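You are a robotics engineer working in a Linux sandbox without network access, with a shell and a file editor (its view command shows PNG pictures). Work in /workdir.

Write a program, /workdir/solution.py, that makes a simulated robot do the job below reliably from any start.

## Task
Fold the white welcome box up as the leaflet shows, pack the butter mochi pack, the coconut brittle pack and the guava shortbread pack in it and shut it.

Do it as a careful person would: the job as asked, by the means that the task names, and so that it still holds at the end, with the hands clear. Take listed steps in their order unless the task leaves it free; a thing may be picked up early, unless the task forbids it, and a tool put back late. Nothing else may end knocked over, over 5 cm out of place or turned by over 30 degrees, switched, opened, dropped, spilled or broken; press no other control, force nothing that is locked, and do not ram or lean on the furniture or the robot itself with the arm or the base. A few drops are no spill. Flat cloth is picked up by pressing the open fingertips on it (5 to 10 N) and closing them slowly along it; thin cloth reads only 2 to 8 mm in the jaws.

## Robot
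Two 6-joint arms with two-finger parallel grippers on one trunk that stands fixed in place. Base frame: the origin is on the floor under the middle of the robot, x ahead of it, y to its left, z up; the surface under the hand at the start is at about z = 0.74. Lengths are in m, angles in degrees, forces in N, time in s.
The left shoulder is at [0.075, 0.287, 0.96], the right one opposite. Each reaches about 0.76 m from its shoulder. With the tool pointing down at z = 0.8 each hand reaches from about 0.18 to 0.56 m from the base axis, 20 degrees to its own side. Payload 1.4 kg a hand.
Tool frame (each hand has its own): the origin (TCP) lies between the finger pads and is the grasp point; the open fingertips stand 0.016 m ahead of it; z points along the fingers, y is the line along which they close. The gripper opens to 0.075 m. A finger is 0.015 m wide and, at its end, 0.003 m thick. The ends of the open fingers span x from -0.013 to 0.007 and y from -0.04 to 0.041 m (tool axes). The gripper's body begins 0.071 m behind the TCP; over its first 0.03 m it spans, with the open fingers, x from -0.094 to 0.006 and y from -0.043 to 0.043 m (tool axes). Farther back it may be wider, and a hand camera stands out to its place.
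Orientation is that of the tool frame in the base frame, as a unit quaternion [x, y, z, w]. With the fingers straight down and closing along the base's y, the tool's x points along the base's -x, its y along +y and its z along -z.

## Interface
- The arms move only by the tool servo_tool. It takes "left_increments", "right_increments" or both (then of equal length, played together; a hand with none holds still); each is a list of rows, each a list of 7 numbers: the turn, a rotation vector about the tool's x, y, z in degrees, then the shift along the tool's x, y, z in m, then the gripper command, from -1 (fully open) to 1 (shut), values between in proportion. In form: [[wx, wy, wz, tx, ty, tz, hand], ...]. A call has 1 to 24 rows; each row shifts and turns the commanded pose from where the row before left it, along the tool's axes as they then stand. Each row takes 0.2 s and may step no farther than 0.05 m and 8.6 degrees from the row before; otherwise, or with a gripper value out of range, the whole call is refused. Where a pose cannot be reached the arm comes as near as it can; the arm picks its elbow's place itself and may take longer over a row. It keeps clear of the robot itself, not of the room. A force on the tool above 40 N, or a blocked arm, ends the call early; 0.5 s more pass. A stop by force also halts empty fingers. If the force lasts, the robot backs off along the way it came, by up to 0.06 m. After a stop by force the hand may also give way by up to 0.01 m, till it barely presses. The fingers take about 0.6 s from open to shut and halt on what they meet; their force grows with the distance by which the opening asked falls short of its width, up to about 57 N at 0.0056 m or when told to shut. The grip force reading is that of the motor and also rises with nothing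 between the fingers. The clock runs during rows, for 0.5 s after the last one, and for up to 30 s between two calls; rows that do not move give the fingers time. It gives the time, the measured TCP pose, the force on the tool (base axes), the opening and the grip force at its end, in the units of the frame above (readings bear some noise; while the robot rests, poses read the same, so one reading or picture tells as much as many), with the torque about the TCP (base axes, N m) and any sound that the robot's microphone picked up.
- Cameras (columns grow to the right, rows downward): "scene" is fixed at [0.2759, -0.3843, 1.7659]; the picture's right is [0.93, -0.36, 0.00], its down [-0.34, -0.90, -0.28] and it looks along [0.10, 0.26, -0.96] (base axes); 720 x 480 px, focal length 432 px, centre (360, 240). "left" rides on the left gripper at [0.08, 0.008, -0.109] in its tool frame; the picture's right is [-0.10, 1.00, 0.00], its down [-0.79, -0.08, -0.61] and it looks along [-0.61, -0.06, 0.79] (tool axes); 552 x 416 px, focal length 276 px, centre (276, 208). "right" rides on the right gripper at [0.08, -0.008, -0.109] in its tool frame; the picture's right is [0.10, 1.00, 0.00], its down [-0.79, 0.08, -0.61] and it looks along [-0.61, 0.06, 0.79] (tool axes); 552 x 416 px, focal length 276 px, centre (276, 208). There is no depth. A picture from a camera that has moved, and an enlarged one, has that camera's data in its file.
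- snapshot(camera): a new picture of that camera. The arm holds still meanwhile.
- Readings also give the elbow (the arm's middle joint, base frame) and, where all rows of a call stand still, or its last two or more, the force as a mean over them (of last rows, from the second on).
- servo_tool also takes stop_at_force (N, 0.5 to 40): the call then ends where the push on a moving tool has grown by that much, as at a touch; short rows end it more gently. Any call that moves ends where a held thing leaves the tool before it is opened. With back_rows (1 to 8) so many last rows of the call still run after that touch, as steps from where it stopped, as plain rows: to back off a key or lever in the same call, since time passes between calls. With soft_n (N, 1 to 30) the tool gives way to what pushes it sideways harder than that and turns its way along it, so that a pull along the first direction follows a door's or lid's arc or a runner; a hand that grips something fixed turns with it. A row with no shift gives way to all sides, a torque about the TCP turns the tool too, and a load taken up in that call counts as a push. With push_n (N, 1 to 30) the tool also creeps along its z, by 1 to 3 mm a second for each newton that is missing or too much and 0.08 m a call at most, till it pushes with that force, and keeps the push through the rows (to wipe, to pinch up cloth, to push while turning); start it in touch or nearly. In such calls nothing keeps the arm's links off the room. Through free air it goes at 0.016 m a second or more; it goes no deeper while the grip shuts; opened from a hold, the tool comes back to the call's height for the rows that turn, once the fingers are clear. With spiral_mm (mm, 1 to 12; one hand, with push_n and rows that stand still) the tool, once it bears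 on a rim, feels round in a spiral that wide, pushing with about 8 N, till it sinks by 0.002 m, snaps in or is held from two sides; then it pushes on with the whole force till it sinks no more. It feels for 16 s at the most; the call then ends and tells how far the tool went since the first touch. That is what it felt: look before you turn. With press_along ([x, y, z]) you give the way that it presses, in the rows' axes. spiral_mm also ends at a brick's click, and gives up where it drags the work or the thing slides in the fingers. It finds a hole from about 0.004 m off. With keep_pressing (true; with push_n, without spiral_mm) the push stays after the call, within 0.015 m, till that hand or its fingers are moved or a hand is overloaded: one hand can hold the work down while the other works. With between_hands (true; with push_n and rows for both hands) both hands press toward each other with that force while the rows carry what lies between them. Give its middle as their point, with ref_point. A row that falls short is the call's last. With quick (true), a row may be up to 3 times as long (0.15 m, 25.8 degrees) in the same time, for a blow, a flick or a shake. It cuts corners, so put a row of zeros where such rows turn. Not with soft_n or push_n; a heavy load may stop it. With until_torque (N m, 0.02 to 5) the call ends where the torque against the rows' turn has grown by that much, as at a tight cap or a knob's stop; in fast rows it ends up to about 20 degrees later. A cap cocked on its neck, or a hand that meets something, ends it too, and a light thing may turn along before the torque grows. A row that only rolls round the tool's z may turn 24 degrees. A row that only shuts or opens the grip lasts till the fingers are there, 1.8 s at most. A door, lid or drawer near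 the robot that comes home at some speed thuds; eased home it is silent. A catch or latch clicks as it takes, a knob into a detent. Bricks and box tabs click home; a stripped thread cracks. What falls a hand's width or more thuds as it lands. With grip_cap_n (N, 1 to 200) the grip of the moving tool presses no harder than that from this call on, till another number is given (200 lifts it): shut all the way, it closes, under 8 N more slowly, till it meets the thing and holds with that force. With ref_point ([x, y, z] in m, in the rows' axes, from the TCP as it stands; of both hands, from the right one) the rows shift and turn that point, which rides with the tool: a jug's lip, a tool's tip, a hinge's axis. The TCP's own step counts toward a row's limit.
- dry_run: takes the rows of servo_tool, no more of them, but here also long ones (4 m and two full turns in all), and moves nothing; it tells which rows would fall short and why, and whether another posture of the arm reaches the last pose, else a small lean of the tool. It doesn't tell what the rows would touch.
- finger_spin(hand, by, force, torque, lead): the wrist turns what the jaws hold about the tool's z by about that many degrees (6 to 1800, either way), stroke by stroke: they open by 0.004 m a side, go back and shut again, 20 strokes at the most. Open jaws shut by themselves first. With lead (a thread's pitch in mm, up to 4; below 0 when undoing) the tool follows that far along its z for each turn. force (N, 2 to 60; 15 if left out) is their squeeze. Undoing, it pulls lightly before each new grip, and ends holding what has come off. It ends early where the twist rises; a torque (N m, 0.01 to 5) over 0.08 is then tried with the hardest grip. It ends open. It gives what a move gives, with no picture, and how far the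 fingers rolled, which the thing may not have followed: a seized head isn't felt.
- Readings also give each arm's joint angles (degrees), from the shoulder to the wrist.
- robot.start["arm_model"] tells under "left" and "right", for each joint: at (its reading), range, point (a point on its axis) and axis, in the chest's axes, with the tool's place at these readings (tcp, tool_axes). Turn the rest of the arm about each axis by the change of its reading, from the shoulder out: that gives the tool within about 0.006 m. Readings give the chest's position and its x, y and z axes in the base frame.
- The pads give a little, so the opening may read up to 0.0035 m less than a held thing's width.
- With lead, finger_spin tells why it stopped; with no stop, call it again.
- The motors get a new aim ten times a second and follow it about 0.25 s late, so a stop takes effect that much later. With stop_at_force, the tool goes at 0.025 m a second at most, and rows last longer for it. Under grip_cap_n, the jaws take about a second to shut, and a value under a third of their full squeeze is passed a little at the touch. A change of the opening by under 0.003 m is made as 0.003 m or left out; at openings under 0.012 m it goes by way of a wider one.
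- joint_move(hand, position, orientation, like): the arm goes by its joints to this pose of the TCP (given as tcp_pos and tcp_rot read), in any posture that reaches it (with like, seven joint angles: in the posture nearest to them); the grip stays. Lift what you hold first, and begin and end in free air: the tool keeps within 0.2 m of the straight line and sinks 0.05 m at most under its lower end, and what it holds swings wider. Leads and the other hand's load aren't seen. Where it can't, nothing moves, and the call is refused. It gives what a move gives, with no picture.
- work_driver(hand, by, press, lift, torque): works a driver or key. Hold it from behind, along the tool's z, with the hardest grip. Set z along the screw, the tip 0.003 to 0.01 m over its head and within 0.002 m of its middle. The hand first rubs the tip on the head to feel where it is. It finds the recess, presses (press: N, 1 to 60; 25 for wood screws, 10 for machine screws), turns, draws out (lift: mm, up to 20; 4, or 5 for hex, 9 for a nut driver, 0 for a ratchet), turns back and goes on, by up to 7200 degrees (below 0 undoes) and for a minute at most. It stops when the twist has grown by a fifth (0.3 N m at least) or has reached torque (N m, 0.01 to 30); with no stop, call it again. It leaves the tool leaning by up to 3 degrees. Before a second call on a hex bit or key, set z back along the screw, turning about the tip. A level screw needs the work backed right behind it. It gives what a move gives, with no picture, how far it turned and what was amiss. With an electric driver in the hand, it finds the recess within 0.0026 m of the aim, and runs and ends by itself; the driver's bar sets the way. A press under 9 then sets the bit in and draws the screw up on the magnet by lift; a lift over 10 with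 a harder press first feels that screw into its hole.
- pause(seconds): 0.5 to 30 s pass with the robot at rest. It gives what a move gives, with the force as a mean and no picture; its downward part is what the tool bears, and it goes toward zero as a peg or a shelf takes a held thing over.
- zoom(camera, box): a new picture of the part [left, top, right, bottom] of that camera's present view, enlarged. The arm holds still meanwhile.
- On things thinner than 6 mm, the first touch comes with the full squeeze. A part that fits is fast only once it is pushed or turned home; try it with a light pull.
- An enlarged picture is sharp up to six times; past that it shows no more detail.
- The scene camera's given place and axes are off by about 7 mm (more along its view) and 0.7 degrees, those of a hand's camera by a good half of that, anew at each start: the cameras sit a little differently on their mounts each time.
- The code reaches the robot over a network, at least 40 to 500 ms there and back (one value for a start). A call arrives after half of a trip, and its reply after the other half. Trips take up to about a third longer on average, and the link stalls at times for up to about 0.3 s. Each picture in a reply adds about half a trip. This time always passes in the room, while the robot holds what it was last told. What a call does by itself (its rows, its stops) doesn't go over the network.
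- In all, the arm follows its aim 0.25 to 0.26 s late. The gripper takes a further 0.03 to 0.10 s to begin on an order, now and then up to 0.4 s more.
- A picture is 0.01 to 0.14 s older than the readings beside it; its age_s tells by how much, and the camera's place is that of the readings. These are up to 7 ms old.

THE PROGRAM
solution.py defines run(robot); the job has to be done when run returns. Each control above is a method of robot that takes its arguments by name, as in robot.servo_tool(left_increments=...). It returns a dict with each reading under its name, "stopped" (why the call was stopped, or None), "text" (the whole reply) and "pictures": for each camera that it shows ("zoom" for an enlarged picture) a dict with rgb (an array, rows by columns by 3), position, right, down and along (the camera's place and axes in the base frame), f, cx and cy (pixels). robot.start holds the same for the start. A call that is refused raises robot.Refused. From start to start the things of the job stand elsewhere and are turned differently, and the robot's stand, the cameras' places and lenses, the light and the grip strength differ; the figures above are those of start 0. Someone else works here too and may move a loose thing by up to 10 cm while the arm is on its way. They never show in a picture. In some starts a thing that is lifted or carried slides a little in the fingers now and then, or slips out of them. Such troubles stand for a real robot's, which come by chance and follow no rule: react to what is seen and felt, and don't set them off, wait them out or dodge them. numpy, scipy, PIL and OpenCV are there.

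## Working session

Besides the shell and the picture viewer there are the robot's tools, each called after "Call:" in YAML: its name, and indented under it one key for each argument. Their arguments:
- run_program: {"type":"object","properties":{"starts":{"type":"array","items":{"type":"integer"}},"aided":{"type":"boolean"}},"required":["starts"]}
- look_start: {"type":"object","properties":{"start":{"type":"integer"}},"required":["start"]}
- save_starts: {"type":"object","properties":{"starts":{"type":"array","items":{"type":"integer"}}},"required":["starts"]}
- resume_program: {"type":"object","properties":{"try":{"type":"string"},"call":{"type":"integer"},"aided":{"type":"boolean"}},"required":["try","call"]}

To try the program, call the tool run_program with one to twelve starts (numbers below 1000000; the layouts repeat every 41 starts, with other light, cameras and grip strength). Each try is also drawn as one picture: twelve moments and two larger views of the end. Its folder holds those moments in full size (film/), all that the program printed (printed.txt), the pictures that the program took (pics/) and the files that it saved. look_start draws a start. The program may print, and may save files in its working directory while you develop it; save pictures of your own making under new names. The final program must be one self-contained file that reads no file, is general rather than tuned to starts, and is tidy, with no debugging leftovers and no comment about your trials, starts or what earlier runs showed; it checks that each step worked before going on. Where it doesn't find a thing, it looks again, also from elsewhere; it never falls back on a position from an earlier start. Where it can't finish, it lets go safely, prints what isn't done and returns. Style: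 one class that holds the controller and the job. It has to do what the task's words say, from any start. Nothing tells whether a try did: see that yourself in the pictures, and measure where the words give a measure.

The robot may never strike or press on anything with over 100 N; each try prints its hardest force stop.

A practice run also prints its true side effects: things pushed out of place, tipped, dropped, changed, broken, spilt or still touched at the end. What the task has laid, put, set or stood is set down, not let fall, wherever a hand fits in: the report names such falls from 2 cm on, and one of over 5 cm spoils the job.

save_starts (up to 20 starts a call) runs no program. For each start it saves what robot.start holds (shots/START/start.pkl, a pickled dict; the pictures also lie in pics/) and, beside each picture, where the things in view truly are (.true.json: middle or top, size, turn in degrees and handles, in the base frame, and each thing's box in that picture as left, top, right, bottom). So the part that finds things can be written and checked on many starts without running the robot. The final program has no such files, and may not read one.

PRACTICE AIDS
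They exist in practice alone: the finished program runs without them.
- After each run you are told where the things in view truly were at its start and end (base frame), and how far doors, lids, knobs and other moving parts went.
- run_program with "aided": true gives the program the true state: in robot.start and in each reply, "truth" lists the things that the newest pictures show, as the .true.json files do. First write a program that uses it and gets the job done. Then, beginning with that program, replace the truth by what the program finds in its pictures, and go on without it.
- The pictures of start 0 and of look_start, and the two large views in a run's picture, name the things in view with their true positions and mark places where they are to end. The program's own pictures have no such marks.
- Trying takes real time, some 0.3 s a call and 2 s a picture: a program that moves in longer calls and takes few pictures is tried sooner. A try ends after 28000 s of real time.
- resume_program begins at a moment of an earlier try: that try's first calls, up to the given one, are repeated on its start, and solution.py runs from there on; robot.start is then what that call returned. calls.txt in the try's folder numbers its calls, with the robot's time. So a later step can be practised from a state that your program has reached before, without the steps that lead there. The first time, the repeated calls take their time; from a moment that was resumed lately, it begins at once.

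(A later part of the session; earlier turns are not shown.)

```bash
cd /workdir; cat dev/eyes.py
```

```text
"""Fold the welcome box, pack the three packs in it and shut it."""
import itertools

import cv2
import numpy as np
from scipy.optimize import least_squares
from scipy.spatial.transform import Rotation

HANDS = ("left", "right")
UP = np.array([0.0, 0.0, 1.0])
MM = 0.001
TABLE = 0.74
CARD = 3.0                       # thickness of the card, mm
TIP = 0.016                      # the fingertips stand this far ahead of the TCP
JOINTS = [0, 1, 3, 4, 5, 6]      # the readings that belong to real joints
STIFFNESS = np.array([350.0, 400.0, 300.0, 20.0, 22.0, 20.0])   # N m per radian

# Creases of the blank in its own frame (mm; y from the front wall to the lid):
# parent panel, a point on the crease, direction to the free edge, depth of the panel.
CREASES = {
    "right side": ("base", (86.5, 0), (1, 0), 47.5),
    "left side": ("base", (-86.5, 0), (-1, 0), 47.5),
    "right front ear": ("right side", (110, -88.3), (0, -1), 60),
    "left front ear": ("left side", (-110, -88.3), (0, -1), 60),
    "right back ear": ("right side", (110, 88.3), (0, 1), 55),
    "left back ear": ("left side", (-110, 88.3), (0, 1), 55),
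    "front wall": ("base", (0, -91.5), (0, -1), 48.2),
    "wall top": ("front wall", (0, -139.7), (0, -1), 6.7),
    "inner wall": ("wall top", (0, -146.4), (0, -1), 46),
    "back wall": ("base", (0, 91.5), (0, 1), 48.1),
    "lid": ("back wall", (0, 139.6), (0, 1), 172.7),
    "right lid wing": ("lid", (82.2, 225), (1, 0), 39.4),
    "left lid wing": ("lid", (-82.2, 225), (-1, 0), 39.4),
    "lid flap": ("lid", (0, 312.3), (0, 1), 39.4),
}
PANELS = ["base", *CREASES]

# Corners of the panels and of the slots on the blank's right half; the left half mirrors them.
CORNERS = {
    "base": [(86.5, -91.5), (86.5, 91.5)],
    "side": [(86.5, -88.3), (134, -88.3), (134, 88.3), (86.5, 88.3)],
    "front ear": [(89.5, -88.3), (89.5, -148.2), (122, -148.2), (131.8, -128.5), (131.8, -88.3)],
    "back ear": [(89.5, 88.3), (131.8, 88.3), (131.8, 123.5), (122, 143.2), (89.5, 143.2)],
    "front wall": [(86.5, -139.7), (86.5, -91.5)],
    "wall top": [(83.7, -146.4), (83.7, -139.7)],
    "inner wall": [(30.5, -192.5), (30.5, -195.5), (64.5, -195.5), (64.5, -192.5), (80.7, -192.5), (83.7, -146.4)],
    "back wall": [(86.5, 91.5), (86.5, 139.6)],
    "lid": [(82.2, 139.6), (82.2, 312.3)],
    "lid wing": [(82.2, 145.5), (90.5, 148), (99.5, 155.2), (109.5, 167.7), (121.6, 190), (121.6, 290), (82.2, 305)],
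    "lid flap": [(77, 312.3), (65.7, 351.8)],
    "slot": [(28.8, -87.7), (28.8, -82.7), (65.8, -82.7), (65.8, -87.7)],
}

# The packs: size (mm), tint (logarithm of red and of blue over green) and the share of that tint which still counts.
PACKS = {
    "butter mochi pack": ((44, 115, 22), (0.15, -0.66), 0.5),
    "coconut brittle pack": ((40, 115, 18), (-0.45, 0.05), 0.3),
    "guava shortbread pack": ((42, 115, 20), (0.43, 0.15), 0.5),
}


# -------------------------------------------------------------------- geometry

def unit(v):
    return np.asarray(v, float) / np.linalg.norm(v)


def spin(vector):
    """The rotation for a rotation vector in degrees."""
    return cv2.Rodrigues(np.radians(np.asarray(vector, float)))[0]


def spin_of(rot):
    return np.degrees(Rotation.from_matrix(rot).as_rotvec())


def turn(axis, degrees):
    return spin(unit(axis) * degrees)


def frame(z, x):
    """The orientation with this z axis and its x axis as near to x as can be."""
    z = unit(z)
    x = unit(x - z * (z @ x))
    return np.stack([x, np.cross(z, x), z], 1)


def sin(degrees):
    return np.sin(np.radians(degrees))


def cos(degrees):
    return np.cos(np.radians(degrees))


def wrap(degrees):
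    return (degrees + 180) % 360 - 180


def outline(name):
    side, _, rest = name.partition(" ")
    if side in HANDS:
        corners = np.array(CORNERS[rest], float)
        return corners if side == "right" else corners[::-1] * [-1, 1]
    half = np.array(CORNERS[name], float)
    return np.vstack([half, half[::-1] * [-1, 1]])


def chain(name):
    """The creases between the base and this panel."""
    return [] if name == "base" else chain(CREASES[name][0]) + [name]


def carried(creases):
    """Which of the panels turn with these creases."""
    return np.array([any(crease in chain(name) for crease in creases) for name in PANELS])


def layout(shape):
    """Rotation and shift (mm, base frame) of each panel for a shape: x, y, yaw and the angles of the creases."""
    poses = {"base": (turn(UP, shape[2]), np.r_[shape[:2], TABLE / MM])}
    for (name, (parent, point, outward, _)), angle in zip(CREASES.items(), shape[3:]):
        rot, shift = poses[parent]
        fold, hinge = turn((outward[1], -outward[0], 0), angle), np.array([*point, CARD / 2])
        poses[name] = rot @ fold, shift + rot @ (hinge - fold @ hinge)
    return np.array([pose[0] for pose in poses.values()]), np.array([pose[1] for pose in poses.values()])


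def rim_points(gap=5.0):
    """Points along the rims of the panels: their panel, place, way out of the card and crease (-1: a cut edge)."""
    rows = []
    for name, corners in [(name, outline(name)) for name in PANELS] + [("base", outline(h + " slot")) for h in HANDS]:
        hinges = [(k, *crease[1:3]) for k, (child, crease) in enumerate(CREASES.items()) if name in (child, crease[0])]
        for a, b in zip(corners, np.roll(corners, -1, 0)):
            count, out = int(np.linalg.norm(b - a) / gap), unit([b[1] - a[1], a[0] - b[0]])
            for i in range(count):
                point = a + (b - a) * (i + 0.5) / count
                on = [k for k, pin, way in hinges if abs((point - pin) @ way) < 0.5 and abs(out @ way) > 0.99]
                rows.append((PANELS.index(name), *point + 0.35 * out, *out, max(on + [-1])))
    rows = np.array(rows, float)
    return rows[:, 0].astype(int), rows[:, 1:3], rows[:, 3:5], rows[:, 5].astype(int)


def hull_lines(name):
    hull = cv2.convexHull(outline(name).astype(np.float32))[:, 0].astype(float)
    out = np.array([unit((b[1] - a[1], a[0] - b[0])) for a, b in zip(hull, np.roll(hull, -1, 0))])
    return out, np.sum(out * hull, 1)


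RIM_PANEL, RIM_PLACE, RIM_OUT, RIM_CREASE = rim_points()
HULLS = [hull_lines(name) for name in PANELS]
CARRIED = np.array([carried([crease]) for crease in CREASES]).T


# -------------------------------------------------------------------- pictures (lengths in mm)

def make_view(picture, gripper):
    """A picture's brightness and blueness, the parts of it that the dark robot hides, and its camera."""
    rgb = cv2.GaussianBlur(np.array(picture["rgb"], np.float32), (0, 0), 0.8) + 6
    light, blue = np.log(rgb.mean(2)), np.log(2 * rgb[..., 2] / (rgb[..., 0] + rgb[..., 1]))
    dark = (light < np.percentile(light, 85) - 0.9).astype(np.uint8)
    blind = cv2.dilate(cv2.morphologyEx(dark, cv2.MORPH_OPEN, np.ones((7, 7))), np.ones((3, 3)))
    if gripper:
        blind[300:] = 1
    axes = np.array([picture[key] for key in ("right", "down", "along")]).T
    return dict(rgb=rgb, light=light, blue=blue, blind=blind, f=float(picture["f"]),
                middle=np.array([picture["cx"], picture["cy"]]) - 0.5,
                eye=np.array(picture["position"]) / MM, rot=Rotation.from_matrix(axes).as_matrix())


def displaced(view, error):
    """The view with its camera shifted and turned about its pivot."""
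    rot = spin(error[3:])
    return {**view, "eye": view["pivot"] + error[:3] + rot @ (view["eye"] - view["pivot"]),
            "rot": rot @ view["rot"], "pivot": view["pivot"] + error[:3]}


def pixels(view, points):
    local = (points - view["eye"]) @ view["rot"]
    return view["middle"] + view["f"] * local[..., :2] / np.maximum(local[..., 2:], 1)


def sample(image, at, outside=None):
    at = at.astype(np.float32)
    if outside is None:
        return cv2.remap(image, at[..., 0], at[..., 1], cv2.INTER_LINEAR, borderMode=cv2.BORDER_REPLICATE)
    return cv2.remap(image, at[..., 0], at[..., 1], cv2.INTER_NEAREST, borderValue=outside)


def crossings(rots, shifts, eye, points):
    """For each panel and point: how far beyond the point the line of sight meets the panel (nan: nowhere)."""
    beyond = np.full((len(rots), len(points)), np.nan)
    length = np.linalg.norm(points - eye, axis=1)
    for k, (rot, shift, (out, limit)) in enumerate(zip(rots, shifts, HULLS)):
        start, ray = (eye - shift) @ rot, (points - eye) @ rot
        share = (CARD * (start[2] > CARD / 2) - start[2]) / (ray[:, 2] + 1e-9)
        inside = np.all((start[:2] + share[:, None] * ray[:, :2]) @ out.T < limit, 1) & (share > 0)
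        beyond[k, inside] = ((share - 1) * length)[inside]
    return beyond


def rims(view, shape, panels=None, anywhere=False):
    """The rim points of these panels that no other panel hides, with their places and normals in the picture."""
    rots, shifts = layout(shape)
    inner = np.einsum("ki,ki->k", view["eye"] - shifts, rots[:, :, 2]) > CARD / 2
    wanted = (RIM_CREASE < 0) | (shape[3:][RIM_CREASE] > 35) & ~inner[RIM_PANEL]
    index = np.flatnonzero(wanted & (True if panels is None else panels[RIM_PANEL]))
    own = RIM_PANEL[index]
    points = np.einsum("nij,nj->ni", rots[own], np.c_[RIM_PLACE[index], CARD * inner[own]]) + shifts[own]
    out = np.einsum("nij,nj->ni", rots[own][:, :, :2], RIM_OUT[index])
    at = pixels(view, points)
    tangent = pixels(view, points + np.cross(rots[own][:, :, 2], out)) - at
    scale = np.linalg.norm(tangent, axis=1) + 1e-9
    normal = tangent[:, ::-1] * [1, -1] / scale[:, None]
    facing = np.sum(normal * (pixels(view, points + out) - at), 1)
    rim = dict(panel=own, points=points, at=at, normal=normal * np.sign(facing)[:, None], weight=np.minimum(scale, 1))
    keep = ((points - view["eye"]) @ view["rot"][:, 2] > 30) & (np.abs(facing) > 0.05 * scale)
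    if not anywhere:
        keep &= np.all((at > 4) & (at < np.array(view["blind"].shape[::-1]) - 5), 1)
        keep[keep] = view["blind"][tuple((at - 4 * rim["normal"])[keep].round().astype(int).T[::-1])] == 0
    rim = {key: value[keep] for key, value in rim.items()}
    others = np.arange(len(PANELS))[:, None] != rim["panel"]
    beside = rim["points"] + 2 * rim["normal"] @ view["rot"][:, :2].T
    rim["backed"] = np.any(others & (crossings(rots, shifts, view["eye"], beside) > -4), 0)
    keep = ~np.any(others & (crossings(rots, shifts, view["eye"], rim["points"]) < -1), 0)
    return {key: value[keep] for key, value in rim.items()}


def rim_likeness(light, blue, backed):
    """How plainly these steps in brightness and blueness show the white card's rim; 1 is just plain."""
    return np.maximum(blue, 0) / 0.03 + np.where(backed, np.abs(light), np.maximum(light, -0.3 * light)) / 0.1


def squash(likeness):
    return likeness ** 2 / (1 + likeness ** 2)


def matches(view, rim, reach):
    """For each rim point: how many pixels outward the picture shows a rim, and how well that fits (0 to 1)."""
    offsets, normal = np.arange(-reach, reach + 0.1, 0.5), rim["normal"][:, None]
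    if not len(normal):
        return np.zeros(0), np.zeros(0)
    grid = rim["at"][:, None] + normal * offsets[:, None]
    steps = [sum(sign * sample(view[channel], grid + side * normal[..., ::-1] * [1, -1] - 1.2 * sign * normal)
                 for side in (-2, 0, 2) for sign in (1, -1)) / 3 for channel in ("light", "blue")]
    likeness = rim_likeness(*steps, rim["backed"][:, None])
    peak = (likeness >= np.roll(likeness, 1, 1)) & (likeness > np.roll(likeness, -1, 1)) & (abs(offsets) < reach)
    peak &= sample(view["blind"], grid - 4 * normal, 1) == 0
    merit = squash(likeness) * peak * np.exp(-0.5 * (offsets / (0.6 * reach)) ** 2)
    return offsets[merit.argmax(1)], merit.max(1)


def agreement(view, shape, panels=None):
    """How many rim points of these panels the picture bears out, and how many are in view."""
    rim = rims(view, shape, panels)
    return matches(view, rim, 4)[1] @ rim["weight"], rim["weight"].sum()


def breadth(view, shape, name):
    """How broad a panel shows in the picture, in pixels. Seen edge-on, one line passes for all its rims."""
    rot, shift = (part[PANELS.index(name)] for part in layout(shape))
    return min(cv2.minAreaRect(pixels(view, np.insert(outline(name), 2, 0, 1) @ rot.T + shift).astype(np.float32))[1])


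def slopes(view, shape, rim):
    """Pixels across each rim point per unit of the shape, and per unit of the camera's error."""
    rots, shifts = layout(shape)
    points = rim["points"]
    local = (points - view["eye"]) @ view["rot"]
    pull = np.c_[rim["normal"], -np.sum(rim["normal"] * local[:, :2], 1) / local[:, 2]]
    pull = view["f"] * pull / local[:, 2:] @ view["rot"].T
    axes = np.einsum("kij,kj->ki", rots[1:], [(c[2][1], -c[2][0], 0) for c in CREASES.values()])
    pins = np.einsum("kij,kj->ki", rots[1:], [(*c[1], CARD / 2) for c in CREASES.values()]) + shifts[1:]
    folds = np.einsum("nki,ni->nk", np.cross(axes, points[:, None] - pins), pull) * CARRIED[rim["panel"]]
    yaw = np.sum(np.cross(UP, points - shifts[0]) * pull, 1)
    return np.c_[pull[:, :2], np.radians(np.c_[yaw, folds]), -pull, np.radians(np.cross(pull, points - view["pivot"]))]


def refine(view, shape, spread, reaches=(8, 6, 4, 3, 3), panels=None):
    """Moves the box and the camera, each within its spread, till the rims lie on those in the picture.

    Gives the shape, the view with its camera put right, and the information matrix of both."""
    prior, stiffness = np.r_[shape, np.zeros(6)], np.r_[spread, view["spread"]] ** -2.0
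    x = prior.copy()
    for reach in reaches:
        seen = displaced(view, x[-6:])
        rim = rims(seen, x[:-6], panels)
        rows, (gaps, merit) = slopes(seen, x[:-6], rim), matches(seen, rim, reach)
        step, width = np.zeros(len(x)), reach / 2
        for _ in range(6):
            trust = 0.3 * merit ** 2 * rim["weight"] / (1 + ((gaps - rows @ step) / width) ** 2) ** 2
            information = np.diag(stiffness) + rows.T @ (rows * trust[:, None])
            step = np.linalg.solve(information, stiffness * (prior - x) + rows.T @ (trust * gaps))
            width = max(1.2, 0.7 * width)
        x += step
    return x[:-6], displaced(view, x[-6:]), information


def rim_maps(view, slack):
    """For 16 directions: how much each pixel, give or take the slack, looks like a rim that faces that way."""
    light, blue = (np.stack(np.gradient(view[channel])[::-1], -1) * -2.4 for channel in ("light", "blue"))
    maps, blind = [], cv2.dilate(view["blind"], np.ones((7, 7)))
    for angle in np.arange(16) * 22.5:
        normal, tangent = np.float32([cos(angle), sin(angle)]), np.float32([-sin(angle), cos(angle)])
        likeness = (rim_likeness(light @ normal, blue @ normal, False)
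                    - 1.5 * rim_likeness(light @ tangent, np.abs(blue @ tangent), True))
        score = squash(np.maximum(cv2.blur(likeness, (3, 3)), 0)) * (blind == 0)
        score = cv2.blur(cv2.dilate(score, np.ones((2 * slack + 1,) * 2)), (slack | 1,) * 2)
        score -= np.where(blind, score, cv2.blur(score, (41, 41)))
        maps.append(np.pad(score[1:-1, 1:-1], 1))
    return np.array(maps)


def search(view, shape, reach, swing, gap, panels=None, count=3):
    """The best few shapes among those with the box shifted and turned this far, tried on a grid."""
    xs, ys = (np.arange(-r, r + 0.1, gap) for r in np.broadcast_to(reach, 2))
    grid = np.stack(np.meshgrid(xs, ys, [0.0], indexing="ij"), -1).reshape(-1, 3)
    yaws = shape[2] + np.linspace(-swing, swing, 2 * int(np.ceil(swing / (0.4 * gap))) + 1)
    scores = np.zeros((len(yaws), len(grid)))
    maps = rim_maps(view, int(np.ceil(0.5 * gap * view["f"] / np.linalg.norm(view["eye"] - [*shape[:2], TABLE / MM]))))
    for score, yaw in zip(scores, yaws):
        rim = {key: value[::3] for key, value in rims(view, np.r_[shape[:2], yaw, shape[3:]], panels, True).items()}
        way = np.round(np.degrees(np.arctan2(*rim["normal"].T[::-1])) / 22.5).astype(int) % 16
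        at = np.clip(pixels(view, rim["points"] + grid[:, None]), 0, np.array(maps.shape[:0:-1]) - 1).round().astype(int)
        score += maps[way, at[..., 1], at[..., 0]] @ rim["weight"]
    shapes = []
    for _ in range(count):
        i, k = np.unravel_index(scores.argmax(), scores.shape)
        shapes.append(np.r_[shape[:2] + grid[k, :2], yaws[i], shape[3:]])
        scores[max(i - 2, 0):i + 3, np.linalg.norm(grid - grid[k], axis=1) < 2.5 * gap] = -np.inf
    return shapes


def fingertip(light, near):
    """The pixel of the tip of the dark finger that points up the picture near this place."""
    x, y = np.round(near).astype(int)
    patch = cv2.resize(np.exp(light[y - 24:y + 26, x - 24:x + 25]), None, fx=4, fy=4, interpolation=cv2.INTER_CUBIC)
    level = (np.percentile(patch[-16:], 10) + np.median(patch[:80])) / 2
    label = cv2.connectedComponents((patch < level).astype(np.uint8))[1]
    rows, columns = np.nonzero(label == np.bincount(label[-1], label[-1] > 0).argmax())
    return np.array([x - 24 + (columns[rows < rows.min() + 14].mean() - 1.5) / 4, y - 24 + (rows.min() - 2) / 4])


def pack_corners(name, place):
    """The corners (mm) of a pack that lies at this place: x, y and the direction of its length."""
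    width, length, height = PACKS[name][0]
    corners = [(x * length / 2, y * width / 2, z) for z in (0, height) for x, y in ((1, 1), (-1, 1), (-1, -1), (1, -1))]
    return corners @ turn(UP, place[2]).T + [*place[:2], TABLE / MM + CARD / 3]


def outside(corners, points):
    """How far the points lie outside the convex hull of these corners, in the plane."""
    hull = corners[cv2.convexHull(corners.astype(np.float32), returnPoints=False)[:, 0]]
    out = (np.roll(hull, -1, 0) - hull)[:, ::-1] * [1, -1]
    out /= np.linalg.norm(out, axis=1)[:, None] + 1e-9
    return np.max(points @ out.T - np.sum(out * hull, 1), 1)


def find_pack(view, name):
    """The place of a pack on the desk or in the box, and how well its outline fits the picture (0 to 1)."""
    (_, _, height), tint, least = PACKS[name]
    chroma = np.log(view["rgb"][..., ::2] / view["rgb"][..., 1:2])
    chroma -= np.median(chroma[view["light"] > np.percentile(view["light"], 70)], 0)
    along, across = np.moveaxis(chroma @ np.array([tint, (-tint[1], tint[0])]).T / np.dot(tint, tint), -1, 0)
    mask = ((along > least) & (np.abs(across) < 0.1 + 0.3 * along)).astype(np.uint8)
    mask = cv2.morphologyEx(cv2.medianBlur(mask, 3), cv2.MORPH_CLOSE, np.ones((5, 5)))
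    best = None, 0.0
    for contour in cv2.findContours(mask, cv2.RETR_EXTERNAL, cv2.CHAIN_APPROX_NONE)[0]:
        if len(contour) < 40:
            continue
        seen = cv2.fillConvexPoly(np.zeros_like(mask), cv2.convexHull(contour), 1)
        edge = cv2.findContours(seen, cv2.RETR_EXTERNAL, cv2.CHAIN_APPROX_NONE)[0][0][:, 0].astype(float)
        rays = np.c_[(edge - view["middle"]) / view["f"], np.ones(len(edge))] @ view["rot"].T
        ground = view["eye"] + rays * (TABLE / MM + 0.7 * height - view["eye"][2]) / np.minimum(rays[:, 2:], -0.05)
        middle, sides, yaw = cv2.minAreaRect(ground[:, :2].astype(np.float32))
        aslant = np.linalg.norm(middle - view["eye"][:2]) > 1.5 * (view["eye"][2] - TABLE / MM)
        if aslant or not (180 < middle[0] < 730 and -420 < middle[1] < 400 and 25 < min(sides) and 50 < max(sides) < 190):
            continue

        def gaps(place):
            """The coloured patch lies within the pack's outline, and fills it but for what is hidden or printed."""
            beyond = outside(pixels(view, pack_corners(name, place)), edge) + 0.4
            return np.r_[np.where(beyond > 0, 2, 0.7) * beyond, (place[:2] - middle) / 30]

        place = least_squares(gaps, [*middle, yaw + 90 * (sides[1] > sides[0])], loss="cauchy", f_scale=2).x
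        hull = cv2.convexHull(pixels(view, pack_corners(name, place)).astype(np.float32))
        fitted = cv2.fillConvexPoly(np.zeros_like(mask), hull.round().astype(np.int32), 1)
        share = np.sum(seen & fitted) / (max(cv2.contourArea(hull), fitted.sum()) + np.sum(seen > fitted))
        if share > best[1]:
            best = place, share
    return best
```

```bash
cd /workdir; cat dev/arms.py
```

```text
from eyes import *

# What may be amiss in an arm, as mean and spread: the joints' zeros (degrees), their sag (degrees per N m),
# and the shift (mm) and turn (degrees) of its camera on the mount.
FLAW_MEAN = np.r_[np.zeros(6), 0, 0.05, 0.12, 0.2, 0.6, 0, np.zeros(6)]
FLAW_SPREAD = np.r_[[1.5] * 6, 0.01, 0.03, 0.06, 0.2, 0.3, 0.01, [3] * 3, [0.35] * 3]
STRETCHED = 26                   # with the elbow straighter than this, the force readings go wild
LEVEL = (0, 0)
FLAT = np.r_[10, 10, 4, [0.01] * len(CREASES)]


class Arms:
    def __init__(self, robot):
        self.robot = robot
        self.reading = robot.start
        chest = np.array(robot.start["chest position"])
        self.arms, self.flaws, self.mounts = {}, {}, {}
        for hand in HANDS:
            model = robot.start["arm_model"][hand]
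            axes = np.array(model["axis"])[JOINTS]
            self.arms[hand] = dict(
                at=np.radians(np.array(model["at"])[JOINTS]),
                range=np.radians(np.array(model["range"])[JOINTS]),
                point=np.array(model["point"])[JOINTS] + chest,
                axis=axes / np.linalg.norm(axes, axis=1)[:, None],
                tcp=np.array(model["tcp"]) + chest,
                rot=Rotation.from_matrix(np.array(model["tool_axes"]).T).as_matrix())
            self.flaws[hand] = FLAW_MEAN.copy()
            view, (p, rot) = make_view(robot.start["pictures"][hand], True), self.read(hand)
            self.mounts[hand] = rot.T @ (view["eye"] - p / MM), rot.T @ view["rot"]
        self.sent = {hand: self.read(hand) for hand in HANDS}
        self.command = {hand: self.pose(hand) for hand in HANDS}
        self.opening = {hand: 75.0 for hand in HANDS}
        self.shape = np.r_[450.0, -150.0, 180.0, np.zeros(len(CREASES))]
        self.heard = ""
        self.depth = 0.605
        self.places = {}
        self.row = 0.0
        self.holder = None

    # ---------------------------------------------------------------- the arms

    def read(self, hand):
        return (np.array(self.reading[hand + "_tcp_pos"]),
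                Rotation.from_quat(self.reading[hand + "_tcp_rot"]).as_matrix())

    def pose(self, hand):
        """Where the tool truly is."""
        (p, rot), (shift, twist) = self.read(hand), self.error(hand, self.joints(hand))
        return p + shift, twist @ rot

    def joints(self, hand):
        return np.radians(np.array(self.reading[hand + "_joint angles"])[JOINTS])

    def width(self, hand):
        return self.reading[hand + "_grip_width"] / MM

    def force(self, hand):
        return np.array(self.reading[hand + "_force"])

    def shoulder(self, hand):
        return self.arms[hand]["point"][0] * [1, 1, 0]

    def forward(self, hand, q):
        """Place and orientation of the tool, and a point on each joint's axis with that axis."""
        arm = self.arms[hand]
        rot, shift, points, axes = np.eye(3), np.zeros(3), [], []
        for point, axis, angle in zip(arm["point"], arm["axis"], q - arm["at"]):
            points.append(rot @ point + shift)
            axes.append(rot @ axis)
            rot = rot @ cv2.Rodrigues(axis * angle)[0]
            shift = points[-1] - rot @ point
        return rot @ arm["tcp"] + shift, rot @ arm["rot"], np.array(points), np.array(axes)

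    def error(self, hand, q, flaws=None):
        """The shift and the turn from where the tool is read to where it is, at these joint angles."""
        flaws = self.flaws[hand] if flaws is None else flaws
        p, rot, points, axes = self.forward(hand, q)
        masses = [(1, 1.0, (points[1] + points[2]) / 2), (2, 1.3, 0.7 * points[2] + 0.3 * points[3]),
                  (3, 0.4, points[3]), (4, 0.4, points[4]), (5, 0.8, p - 0.1 * rot[:, 2])]
        torque = sum(9.8 * mass * np.sum(np.cross(UP, at - points) * axes, 1) * (np.arange(6) <= joint)
                     for joint, mass, at in masses)
        true, true_rot, _, _ = self.forward(hand, q + np.radians(flaws[:6] + flaws[6:12] * torque))
        return true - p, true_rot @ rot.T

    def inverse(self, hand, p, rot, q=None):
        """Joint angles for a pose, and how far inside their ranges they are (below 0: out of reach)."""
        arm = self.arms[hand]
        low, high = arm["range"].T
        offset = np.radians(self.flaws[hand][:6])
        if q is None:
            out = p - 0.2 * rot[:, 2] - self.shoulder(hand)
            q = np.r_[np.arctan2(out[1], out[0]), np.radians([30, 100, 60, 90, 0])]
            q[0] *= np.sign(arm["axis"][0, 2])
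            _, now_rot, _, axes = self.forward(hand, q)
            twist = now_rot.T @ rot
            q[5] = np.arctan2(twist[1, 0] - twist[0, 1], twist[0, 0] + twist[1, 1]) * (axes[5] @ now_rot[:, 2])
        for _ in range(30):
            now, now_rot, points, axes = self.forward(hand, q + offset)
            error = np.r_[p - now, 0.2 * np.radians(spin_of(rot @ now_rot.T))]
            if np.linalg.norm(error) < 1e-4:
                spare = np.degrees(np.minimum(q - low, high - q).min())
                return q, min(spare, np.degrees(q[2]) - STRETCHED, (self.depth - points[4, 0]) / MM / 2)
            jacobian = np.vstack([np.cross(axes, now - points).T, 0.2 * axes.T])
            step = jacobian.T @ np.linalg.solve(jacobian @ jacobian.T + 1e-4 * np.eye(6), error)
            q = np.clip(q + step * min(1, 0.4 / np.abs(step).max()), low, high)
        return q, -STRETCHED - np.linalg.norm(error) / MM

    def room(self, hand, poses):
        """The least margin of the joints along these poses, in degrees."""
        q, least = None, 180
        for pose in poses:
            q, margin = self.inverse(hand, pose[0], pose[1], q)
            least = min(least, margin)
        return least

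    def within_reach(self, hand, p, rot, seed=None):
        """The place nearest to p, toward the shoulder, that the tool can take, with its joint angles."""
        back = unit((self.shoulder(hand) - p) * [1, 1, 0])
        for nearer in np.arange(0, 0.12, 0.012):
            q, margin = self.inverse(hand, p + back * nearer, rot, seed)
            if margin > 3:
                return p + back * nearer, q
        return p, self.inverse(hand, p, rot, seed)[0]

    def eased(self, hand, tip, rot, margin=8, most=64):
        """This orientation, pointed away from the shoulder as far as the arm needs to bring the fingertips there."""
        axis, best = np.cross(tip - self.shoulder(hand), UP), (-np.inf, rot)
        for more in range(0, most, 4):
            tilted = turn(axis, more) @ rot
            spare = self.inverse(hand, tip - tilted[:, 2] * TIP, tilted)[1]
            if spare > best[0]:
                best = spare + 1, tilted
            if spare > margin:
                break
        return best[1]

    def bearing(self, hand, p, rot, force, at=None):
        """The command that makes the soft arm push with this force while the tool is at (p, rot)."""
        q, _ = self.inverse(hand, p, rot, self.joints(hand))
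        now, now_rot, points, axes = self.forward(hand, q)
        at = p + rot[:, 2] * TIP if at is None else at
        torque = np.cross(axes, at + now - p - points) @ force
        bent, bent_rot, _, _ = self.forward(hand, q + torque * (1 / STIFFNESS + np.radians(self.flaws[hand][6:12])))
        return p + bent - now, bent_rot @ now_rot.T @ rot

    def rows(self, hand, way, step, sweep, count):
        """The rows that take the tool through these true poses, each with the opening to have on the way there."""
        p0, rot0 = self.sent[hand]
        q, rows = self.joints(hand), []
        for p, rot, *opening in way:
            self.command[hand] = p, rot
            if opening:
                self.opening[hand] = float(np.clip(opening[0], 0, 75))
            q, _ = self.inverse(hand, p, rot, q)
            shift, twist = self.error(hand, q)
            p, rot = p - shift, twist.T @ rot
            angles = spin_of(rot0.T @ rot)
            n = int(max(count, np.ceil(np.linalg.norm(p - p0) / step), np.ceil(np.linalg.norm(angles) / sweep)))
            for i in range(n):
                here = rot0 @ spin(angles * i / n)
                rows.append([float(v) for v in (*angles / n, *here.T @ (p - p0) / n, 1 - self.opening[hand] / 37.5)])
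            p0, rot0 = p, rot
        self.sent[hand] = p0, rot0
        return rows

    def move(self, hand, way, step=0.03, sweep=7.0, count=1, **options):
        """Runs a hand through a list of (place, orientation[, opening]); False if it fell short."""
        rows = self.rows(hand, way, step, sweep, count)
        for first in range(0, len(rows), 24):
            self.reading = self.robot.servo_tool(**{hand + "_increments": rows[first:first + 24]}, **options)
            self.heard += "".join(line for line in self.reading["text"].splitlines() if "heard" in line)
            if self.reading["stopped"] or hand + " hand out of reach" in self.reading["text"]:
                self.regain(hand)
                return False
        return True

    def regain(self, stopped):
        """A call that ends early leaves the hands commanded to where they are: one that held the box presses again."""
        for hand in HANDS:
            if hand == stopped or self.force(hand)[2] < 14:
                self.sent[hand], self.command[hand] = self.read(hand), self.pose(hand)
                if hand == self.holder != stopped:
                    self.bear_down(hand)

    def bear_down(self, hand):
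        """Holds the box down with a hand that touches it."""
        self.holder = None
        p, rot = self.pose(hand)[0], self.command[hand][1]
        self.move(hand, [self.bearing(hand, p + UP * 2 * MM, rot, -23 * UP)], count=3)
        self.holder = hand

    def shift(self, hand, by, **options):
        p, rot = self.command[hand]
        return self.move(hand, [(p + by, rot)], **options)

    def jaws(self, hand, opening, **options):
        return self.move(hand, [(*self.command[hand], opening)], **options)

    def wait(self, seconds):
        self.reading = self.robot.pause(seconds=seconds)

    def follow(self, hand, way, tries=1, limit=14, sink=3, most=np.inf):
        """Goes through the poses one by one and makes up for the soft arm's lag; False if it is borne up too hard."""
        lag = self.command[hand][0] - self.pose(hand)[0]
        for p, rot, *opening in way:
            for _ in range(tries):
                lag = np.clip(lag / MM, [-limit, -limit, -sink], [limit, limit, 12]) * MM
                for _ in range(3):
                    self.move(hand, [(p + lag, rot, *opening)], step=0.012)
                    if "left the tool" not in self.reading["text"]:
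                        break
                miss = p - self.pose(hand)[0]
                lag += 0.9 * miss
                if np.linalg.norm(miss) < 1.5 * MM:
                    break
            self.trace(None, miss, hand)
            if self.force(hand)[2] > most:
                return False
        return True

    def raised(self, hand, p, rot, height):
        """The pose over this one with the fingertips at that height or more, and its joint angles."""
        tip = p + rot[:, 2] * TIP
        tip[2] = max(tip[2], height)
        rot = self.eased(hand, tip, rot, 7, 32)
        p, q = self.within_reach(hand, tip - rot[:, 2] * TIP, rot)
        return p, rot, q

    def travel(self, hand, p, rot, opening, height=0.845):
        """Goes up to a free height, across with the wrist turning the way it can, and down to the pose."""
        for _ in range(3):
            p0, rot0 = self.pose(hand)
            self.sent[hand] = self.sent[hand] if np.linalg.norm(self.command[hand][0] - p0) < 0.03 else self.read(hand)
            start, start_rot, q0 = self.raised(hand, p0, rot0, height)
            end, end_rot, q1 = self.raised(hand, p, rot, height)
            n = int(max(1, np.ceil(np.degrees(np.abs(q1 - q0).max()) / 12)))
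            way = [(start, start_rot)]
            for s in np.arange(1, n) / n:
                between = self.raised(hand, start + s * (end - start), self.forward(hand, q0 + s * (q1 - q0))[1], 0)
                way.append((*between[:2], opening))
            way.append((end, end_rot, opening))
            shares = np.minimum(np.array([26, 14, 6, 0]) * MM / (np.linalg.norm(end - p) + 1e-6), 1)
            way += [(p + s * (end - p), rot @ spin(s * spin_of(rot.T @ end_rot))) for s in shares]
            if self.move(hand, way, step=0.035, sweep=8, grip_cap_n=200):
                return True
        return False

    def touch(self, hand, depth=28, step=1.2):
        """Lowers the hand till it bears on something."""
        for _ in range(int(depth / step)):
            self.shift(hand, -UP * step * MM)
            if self.force(hand)[2] > 8:
                return
        raise RuntimeError("the %s hand found nothing under it" % hand)

    def lift(self, hand, by=60):
        """Takes the load off a pressing hand where it stands, then raises it."""
        p, rot = self.pose(hand)
        self.holder = None if hand == self.holder else self.holder
        top, _ = self.within_reach(hand, p + UP * by * MM, rot, self.joints(hand))
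        self.move(hand, [(p + UP * 2 * MM, rot), (p + UP * 8 * MM, rot), (top, rot)], count=2)

    def park(self, hand, height=0.845):
        side = 1 if hand == "left" else -1
        self.travel(hand, np.array([0.25, side * 0.42, 0.97]), frame(-UP, np.array([-1.0, -side * 0.5, 0])), 75, height)

    # ---------------------------------------------------------------- the box's frame

    def axes(self):
        return turn(UP, self.shape[2])

    def at(self, x, y, z=0.0):
        """A point of the box's frame (mm) in the base frame."""
        return UP * TABLE + (np.r_[self.shape[:2], 0] + self.axes() @ [x, y, z]) * MM

    def along(self, x, y, z=0.0):
        return self.axes() @ unit([x, y, z])

    def angle(self, name):
        return self.shape[2 + PANELS.index(name)]

    def bent(self, angles):
        """The present shape with these creases at other angles."""
        shape = self.shape.copy()
        for name, angle in angles.items():
            shape[2 + PANELS.index(name)] = angle
        return shape

    def panel(self, name, angle=None):
        """A panel's crease point and its unit vectors: to the free edge, along the crease, out of its inner face."""
        _, point, outward, _ = CREASES[name]
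        rot, shift = (part[PANELS.index(name)] for part in layout(self.bent({} if angle is None else {name: angle})))
        out = rot @ [*outward, 0]
        return (rot @ [*point, CARD / 2] + shift) * MM, out, np.cross(out, rot[:, 2]), rot[:, 2]

    # ---------------------------------------------------------------- seeing

    def camera(self, hand, tool, q, flaws):
        """Place (mm) and axes of a hand's camera, and the true TCP, from the tool's pose as it is read."""
        shift, twist = self.error(hand, q, flaws)
        p, rot = (tool[0] + shift) / MM, twist @ tool[1]
        eye, axes = self.mounts[hand]
        return dict(eye=p + rot @ (eye + flaws[12:15]), rot=rot @ spin(flaws[15:]) @ axes, pivot=p)

    def view(self, hand):
        view = make_view(self.robot.snapshot(camera=hand)["pictures"][hand], True)
        eye, axes = self.mounts[hand]
        rot = view["rot"] @ axes.T
        view.update(hand=hand, tool=((view["eye"] - rot @ eye) * MM, rot), q=self.joints(hand),
                    spread=[0.3, 0.3, 1.2, 0.3, 0.3, 0.2])
        return {**view, **self.camera(hand, view["tool"], view["q"], self.flaws[hand])}

    def overview(self, middle, size):
        """The scene camera's enlarged view of the table around this point, this far to each side."""
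        whole = make_view(self.robot.start["pictures"]["scene"], False)
        corners = pixels(whole, np.array([middle / MM + [x * size[0], y * size[1], 0] for x in (-1, 1) for y in (-1, 1)]))
        frame_size = np.array(whole["blind"].shape[::-1])
        half = frame_size * min(0.5, np.max(np.ptp(corners, axis=0) / frame_size) / 2)
        centre = np.clip((corners.max(0) + corners.min(0)) / 2, half, frame_size - half)
        reply = self.robot.zoom(camera="scene", box=[int(v) for v in (*centre - half, *centre + half)])
        view = make_view(reply["pictures"]["zoom"], False)
        return {**view, "pivot": view["eye"], "spread": [0.1, 0.1, 8, 0.01, 0.01, 0.01]}

    def locate(self, view, tries, spread, panels=None, enough=0.62):
        """The shape that fits a view best, the view put right, and the share of the box's rims that it bears out.

        Each try is a tilt of the camera and a search (reach, swing, gap); they end once the share is enough."""
        best = -np.inf, self.shape.copy(), view, 0
        for tilt, *area in tries:
            tilted = displaced(view, np.r_[0, 0, 0, tilt, 0])
            for shape in search(tilted, self.shape, *area, panels) if area else [self.shape]:
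                shape, seen, _ = refine(tilted, shape, spread, panels=panels)
                good, total = agreement(seen, shape, panels)
                if good - 0.4 * total > best[0]:
                    best = good - 0.4 * total, shape, seen, good / (total + 8)
            if best[3] > enough:
                break
        return best[1:]

    def find_blank(self):
        for hand in HANDS:
            self.park(hand)
        view = self.overview(np.array([0.45, -0.2, TABLE]), (280, 480))
        self.shape, _, share = self.locate(view, [(LEVEL, (160, 240), 54, 8)], FLAT)
        self.depth = max(self.depth, self.shape[0] * MM + 0.12)
        self.note("blank", self.shape[:3], share)
        if share < 0.6:
            raise RuntimeError("the flat box is not to be seen")

    def fit(self, view, loose):
        """The box's shape in a view, the view put right and the share of rims borne out, leaving out loose creases."""
        creases, panels = np.where(self.shape[3:] > 5, 2.5, 1), ~carried(loose)
        if self.holder:
            found = self.locate(view, [(LEVEL,)], np.r_[2, 2, 0.7, creases], panels)
            if found[2] > 0.5:
                return found
        return self.locate(view, [(LEVEL,), (LEVEL, 30, 10, 5), (LEVEL, 128, 36, 8)], np.r_[10, 10, 4, creases], panels)

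    def glance(self, hand, *loose, least=0.58):
        """Takes the box's shape from the hand's picture if that shows it plainly, and gives the picture."""
        shape, seen, share = self.fit(self.view(hand), loose)
        if share > least:
            self.shape = shape
            return seen

    def look(self, hand, *loose):
        """Finds the box in the hand's picture, if need be from higher up and from other sides."""
        seen, side = self.glance(hand, *loose), 1 if hand == "right" else -1
        height = max(0.94, self.pose(hand)[0][2] - TIP)
        for x, y, roll, least in ((0, 100, 0, 0.55), (60, 100, 50, 0.5), (0, 100 if self.holder else 0, -40, 0.45)):
            if not seen:
                rot = frame(-UP, turn(UP, side * roll) @ [-1, 0, 0])
                self.hover(hand, self.at(x, side * y), rot, self.opening[hand], height)
                seen = self.glance(hand, *loose, least=least)
        if not seen:
            raise RuntimeError("the box is not to be made out")
        return seen

    def measure(self, hand, spots, ranges, height=215):
        """Looks down from over these spots (x, y, roll) and finds the angles of creases, each within its range.

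        One view alone is misled by a panel that it sees square on or edge-on."""
        sights, index = [], [2 + PANELS.index(name) for name in ranges]
        for x, y, roll in spots:
            self.hover(hand, self.at(x, y, height), frame(-UP, self.along(cos(roll), sin(roll))), 75,
                       TABLE + (105 if height < 250 else 250) * MM)
            sights.append((self.look(hand, *ranges), self.shape.copy()))

        def merit(angles):
            merits = []
            for seen, shape in sights:
                shape[index] = angles
                good, total = agreement(seen, shape, carried(ranges))
                merits.append((good - 0.4 * total) * min(1, 0.2 + max(breadth(seen, shape, name) for name in ranges) / 14))
            return sum(merits)

        self.shape[index] = max(itertools.product(*(range(*limits) for limits in ranges.values())), key=merit)

    def hover(self, hand, p, rot, opening, height=0.845):
        self.travel(hand, *self.raised(hand, p, rot, height)[:2], opening, height)

    def approach(self, hand, target, opening, height=0.845):
        """Goes over the pose that target() gives, looks at the box from there, and goes down to where it then is."""
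        for _ in range(0 if self.holder else 4):
            p, rot = target()[:2]
            self.hover(hand, p, rot, opening, height)
            self.look(hand)
            if np.linalg.norm(target()[0] - p) < 20 * MM:
                break
        p, rot = target()[:2]
        heights = [up * MM for up in (55, 45, 30, 15, 0) if not up or self.room(hand, [(p + UP * up * MM, rot)]) > 4]
        self.travel(hand, p + UP * heights[0], rot, opening, height)
        self.follow(hand, [(p + UP * up, rot) for up in heights[1:]])

    def calibrate(self):
        """Looks at the flat blank with both hands from several postures, and finds what is amiss in the arms."""
        sights, tips = [], {}
        stations = {"right": [(40, 0, 110, 0, 0, 90), (0, -40, 60, 0, 0, 45), (60, -40, 170, -35, -20, 45),
                              (120, 200, 110, -35, 0, 45), (120, 40, 60, 0, 25, -45), (0, -40, 60, 20, 0, -45),
                              (60, -60, 110, -30, -15, -90), (120, 160, 60, -15, 25, -90)],
                    "left": [(60, -60, 110, 10, 10, 0), (120, -20, 110, -15, -15, 0), (170, -60, 60, 45, 25, 45),
                             (0, -40, 60, 45, -20, 45), (-40, -80, 60, -15, 25, 45), (170, -200, 170, -20, 25, 0),
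                             (0, -200, 110, 45, 0, -90), (120, -40, 150, -15, 25, -90)]}
        for hand, spots in stations.items():
            lights = []
            for x, y, z, lean, pitch, roll in spots:
                upright = frame(-UP, turn(UP, roll) @ [-1, 0, 0])
                rot = self.eased(hand, self.at(x, y, z), spin([-lean, -pitch, 0]) @ upright)
                if self.inverse(hand, self.at(x, y, z), rot)[1] < 3:
                    continue
                self.travel(hand, self.at(x, y, z) - rot[:, 2] * TIP, rot, 75)
                view = self.view(hand)
                lights.append(view["light"])
                view["spread"] = [0.3, 0.3, 8, 2.5, 2.5, 0.3]
                tilts = [LEVEL] + [(3 * cos(a), 3 * sin(a)) for a in range(0, 360, 60)]
                shape, seen, _ = self.locate(view, [(tilt, 54, 9, 6) for tilt in tilts], FLAT, enough=0.8)
                shape, seen, information = refine({**seen, "spread": [8, 8, 8, 3, 3, 3]}, shape, FLAT * 1e-4)
                good, total = agreement(seen, shape)
                self.note(hand, "%.2f %.2f %d" % (0, good / max(total, 1), total), shape[:3] - self.shape[:3])
                if good > 0.8 * total > 50:
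                    scatter = np.linalg.inv(information[-6:, -6:]) + np.diag([0.5] * 3 + [0.1] * 3) ** 2
                    sights.append((seen, shape, np.linalg.inv(np.linalg.cholesky(scatter))))
                    tips[hand] = {**view, "light": np.percentile(lights, 70, axis=0)}
                    self.adjust(sights, tips if len(lights) > 2 else {})
            self.park(hand)
            if sum(seen["hand"] == hand for seen, _, _ in sights) < 3:
                raise RuntimeError("the %s hand's camera cannot make out the box" % hand)

    def adjust(self, sights, tips):
        """Fits the arms' flaws and the blank's pose to where the cameras saw themselves and the fingertips."""
        corners = np.array([[5.5, -39.5, TIP / MM], [5.5, 39.5, TIP / MM]])

        def tip_pixels(hand, flaws):
            eye, axes = self.mounts[hand]
            return pixels({**tips[hand], "eye": eye + flaws[12:15], "rot": spin(flaws[15:]) @ axes}, corners)

        seen_tips = {hand: [fingertip(tips[hand]["light"], near) for near in tip_pixels(hand, FLAW_MEAN)] for hand in tips}

        def misfits(x):
            flaws = dict(zip(HANDS, x[3:].reshape(2, -1)))
            parts = [(x[:3] - self.shape[:3]) / [30, 30, 3]] + [(f - FLAW_MEAN) / FLAW_SPREAD for f in flaws.values()]
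            parts += [np.ravel(tip_pixels(hand, flaws[hand]) - seen_tips[hand]) for hand in tips]
            for seen, shape, whiten in sights:
                camera = self.camera(seen["hand"], seen["tool"], seen["q"], flaws[seen["hand"]])
                rot = turn(UP, shape[2] - x[2])
                eye = rot @ (camera["eye"] - [*x[:2], 0]) + [*shape[:2], 0]
                twist = rot @ camera["rot"] @ seen["rot"].T
                parts.append(whiten @ np.r_[eye + twist @ (seen["pivot"] - seen["eye"]) - seen["pivot"], spin_of(twist)])
            return np.concatenate(parts)

        fit = least_squares(misfits, np.r_[self.shape[:3], np.ravel([self.flaws[hand] for hand in HANDS])],
                            loss="soft_l1", f_scale=2, max_nfev=12)
        self.shape[:3] = fit.x[:3]
        self.flaws = dict(zip(HANDS, fit.x[3:].reshape(2, -1)))
        self.command = {hand: self.pose(hand) for hand in HANDS}
        self.fitted = fit

    def note(self, *words):
        pass

    def trace(self, name, miss, hand="right"):
        pass
```

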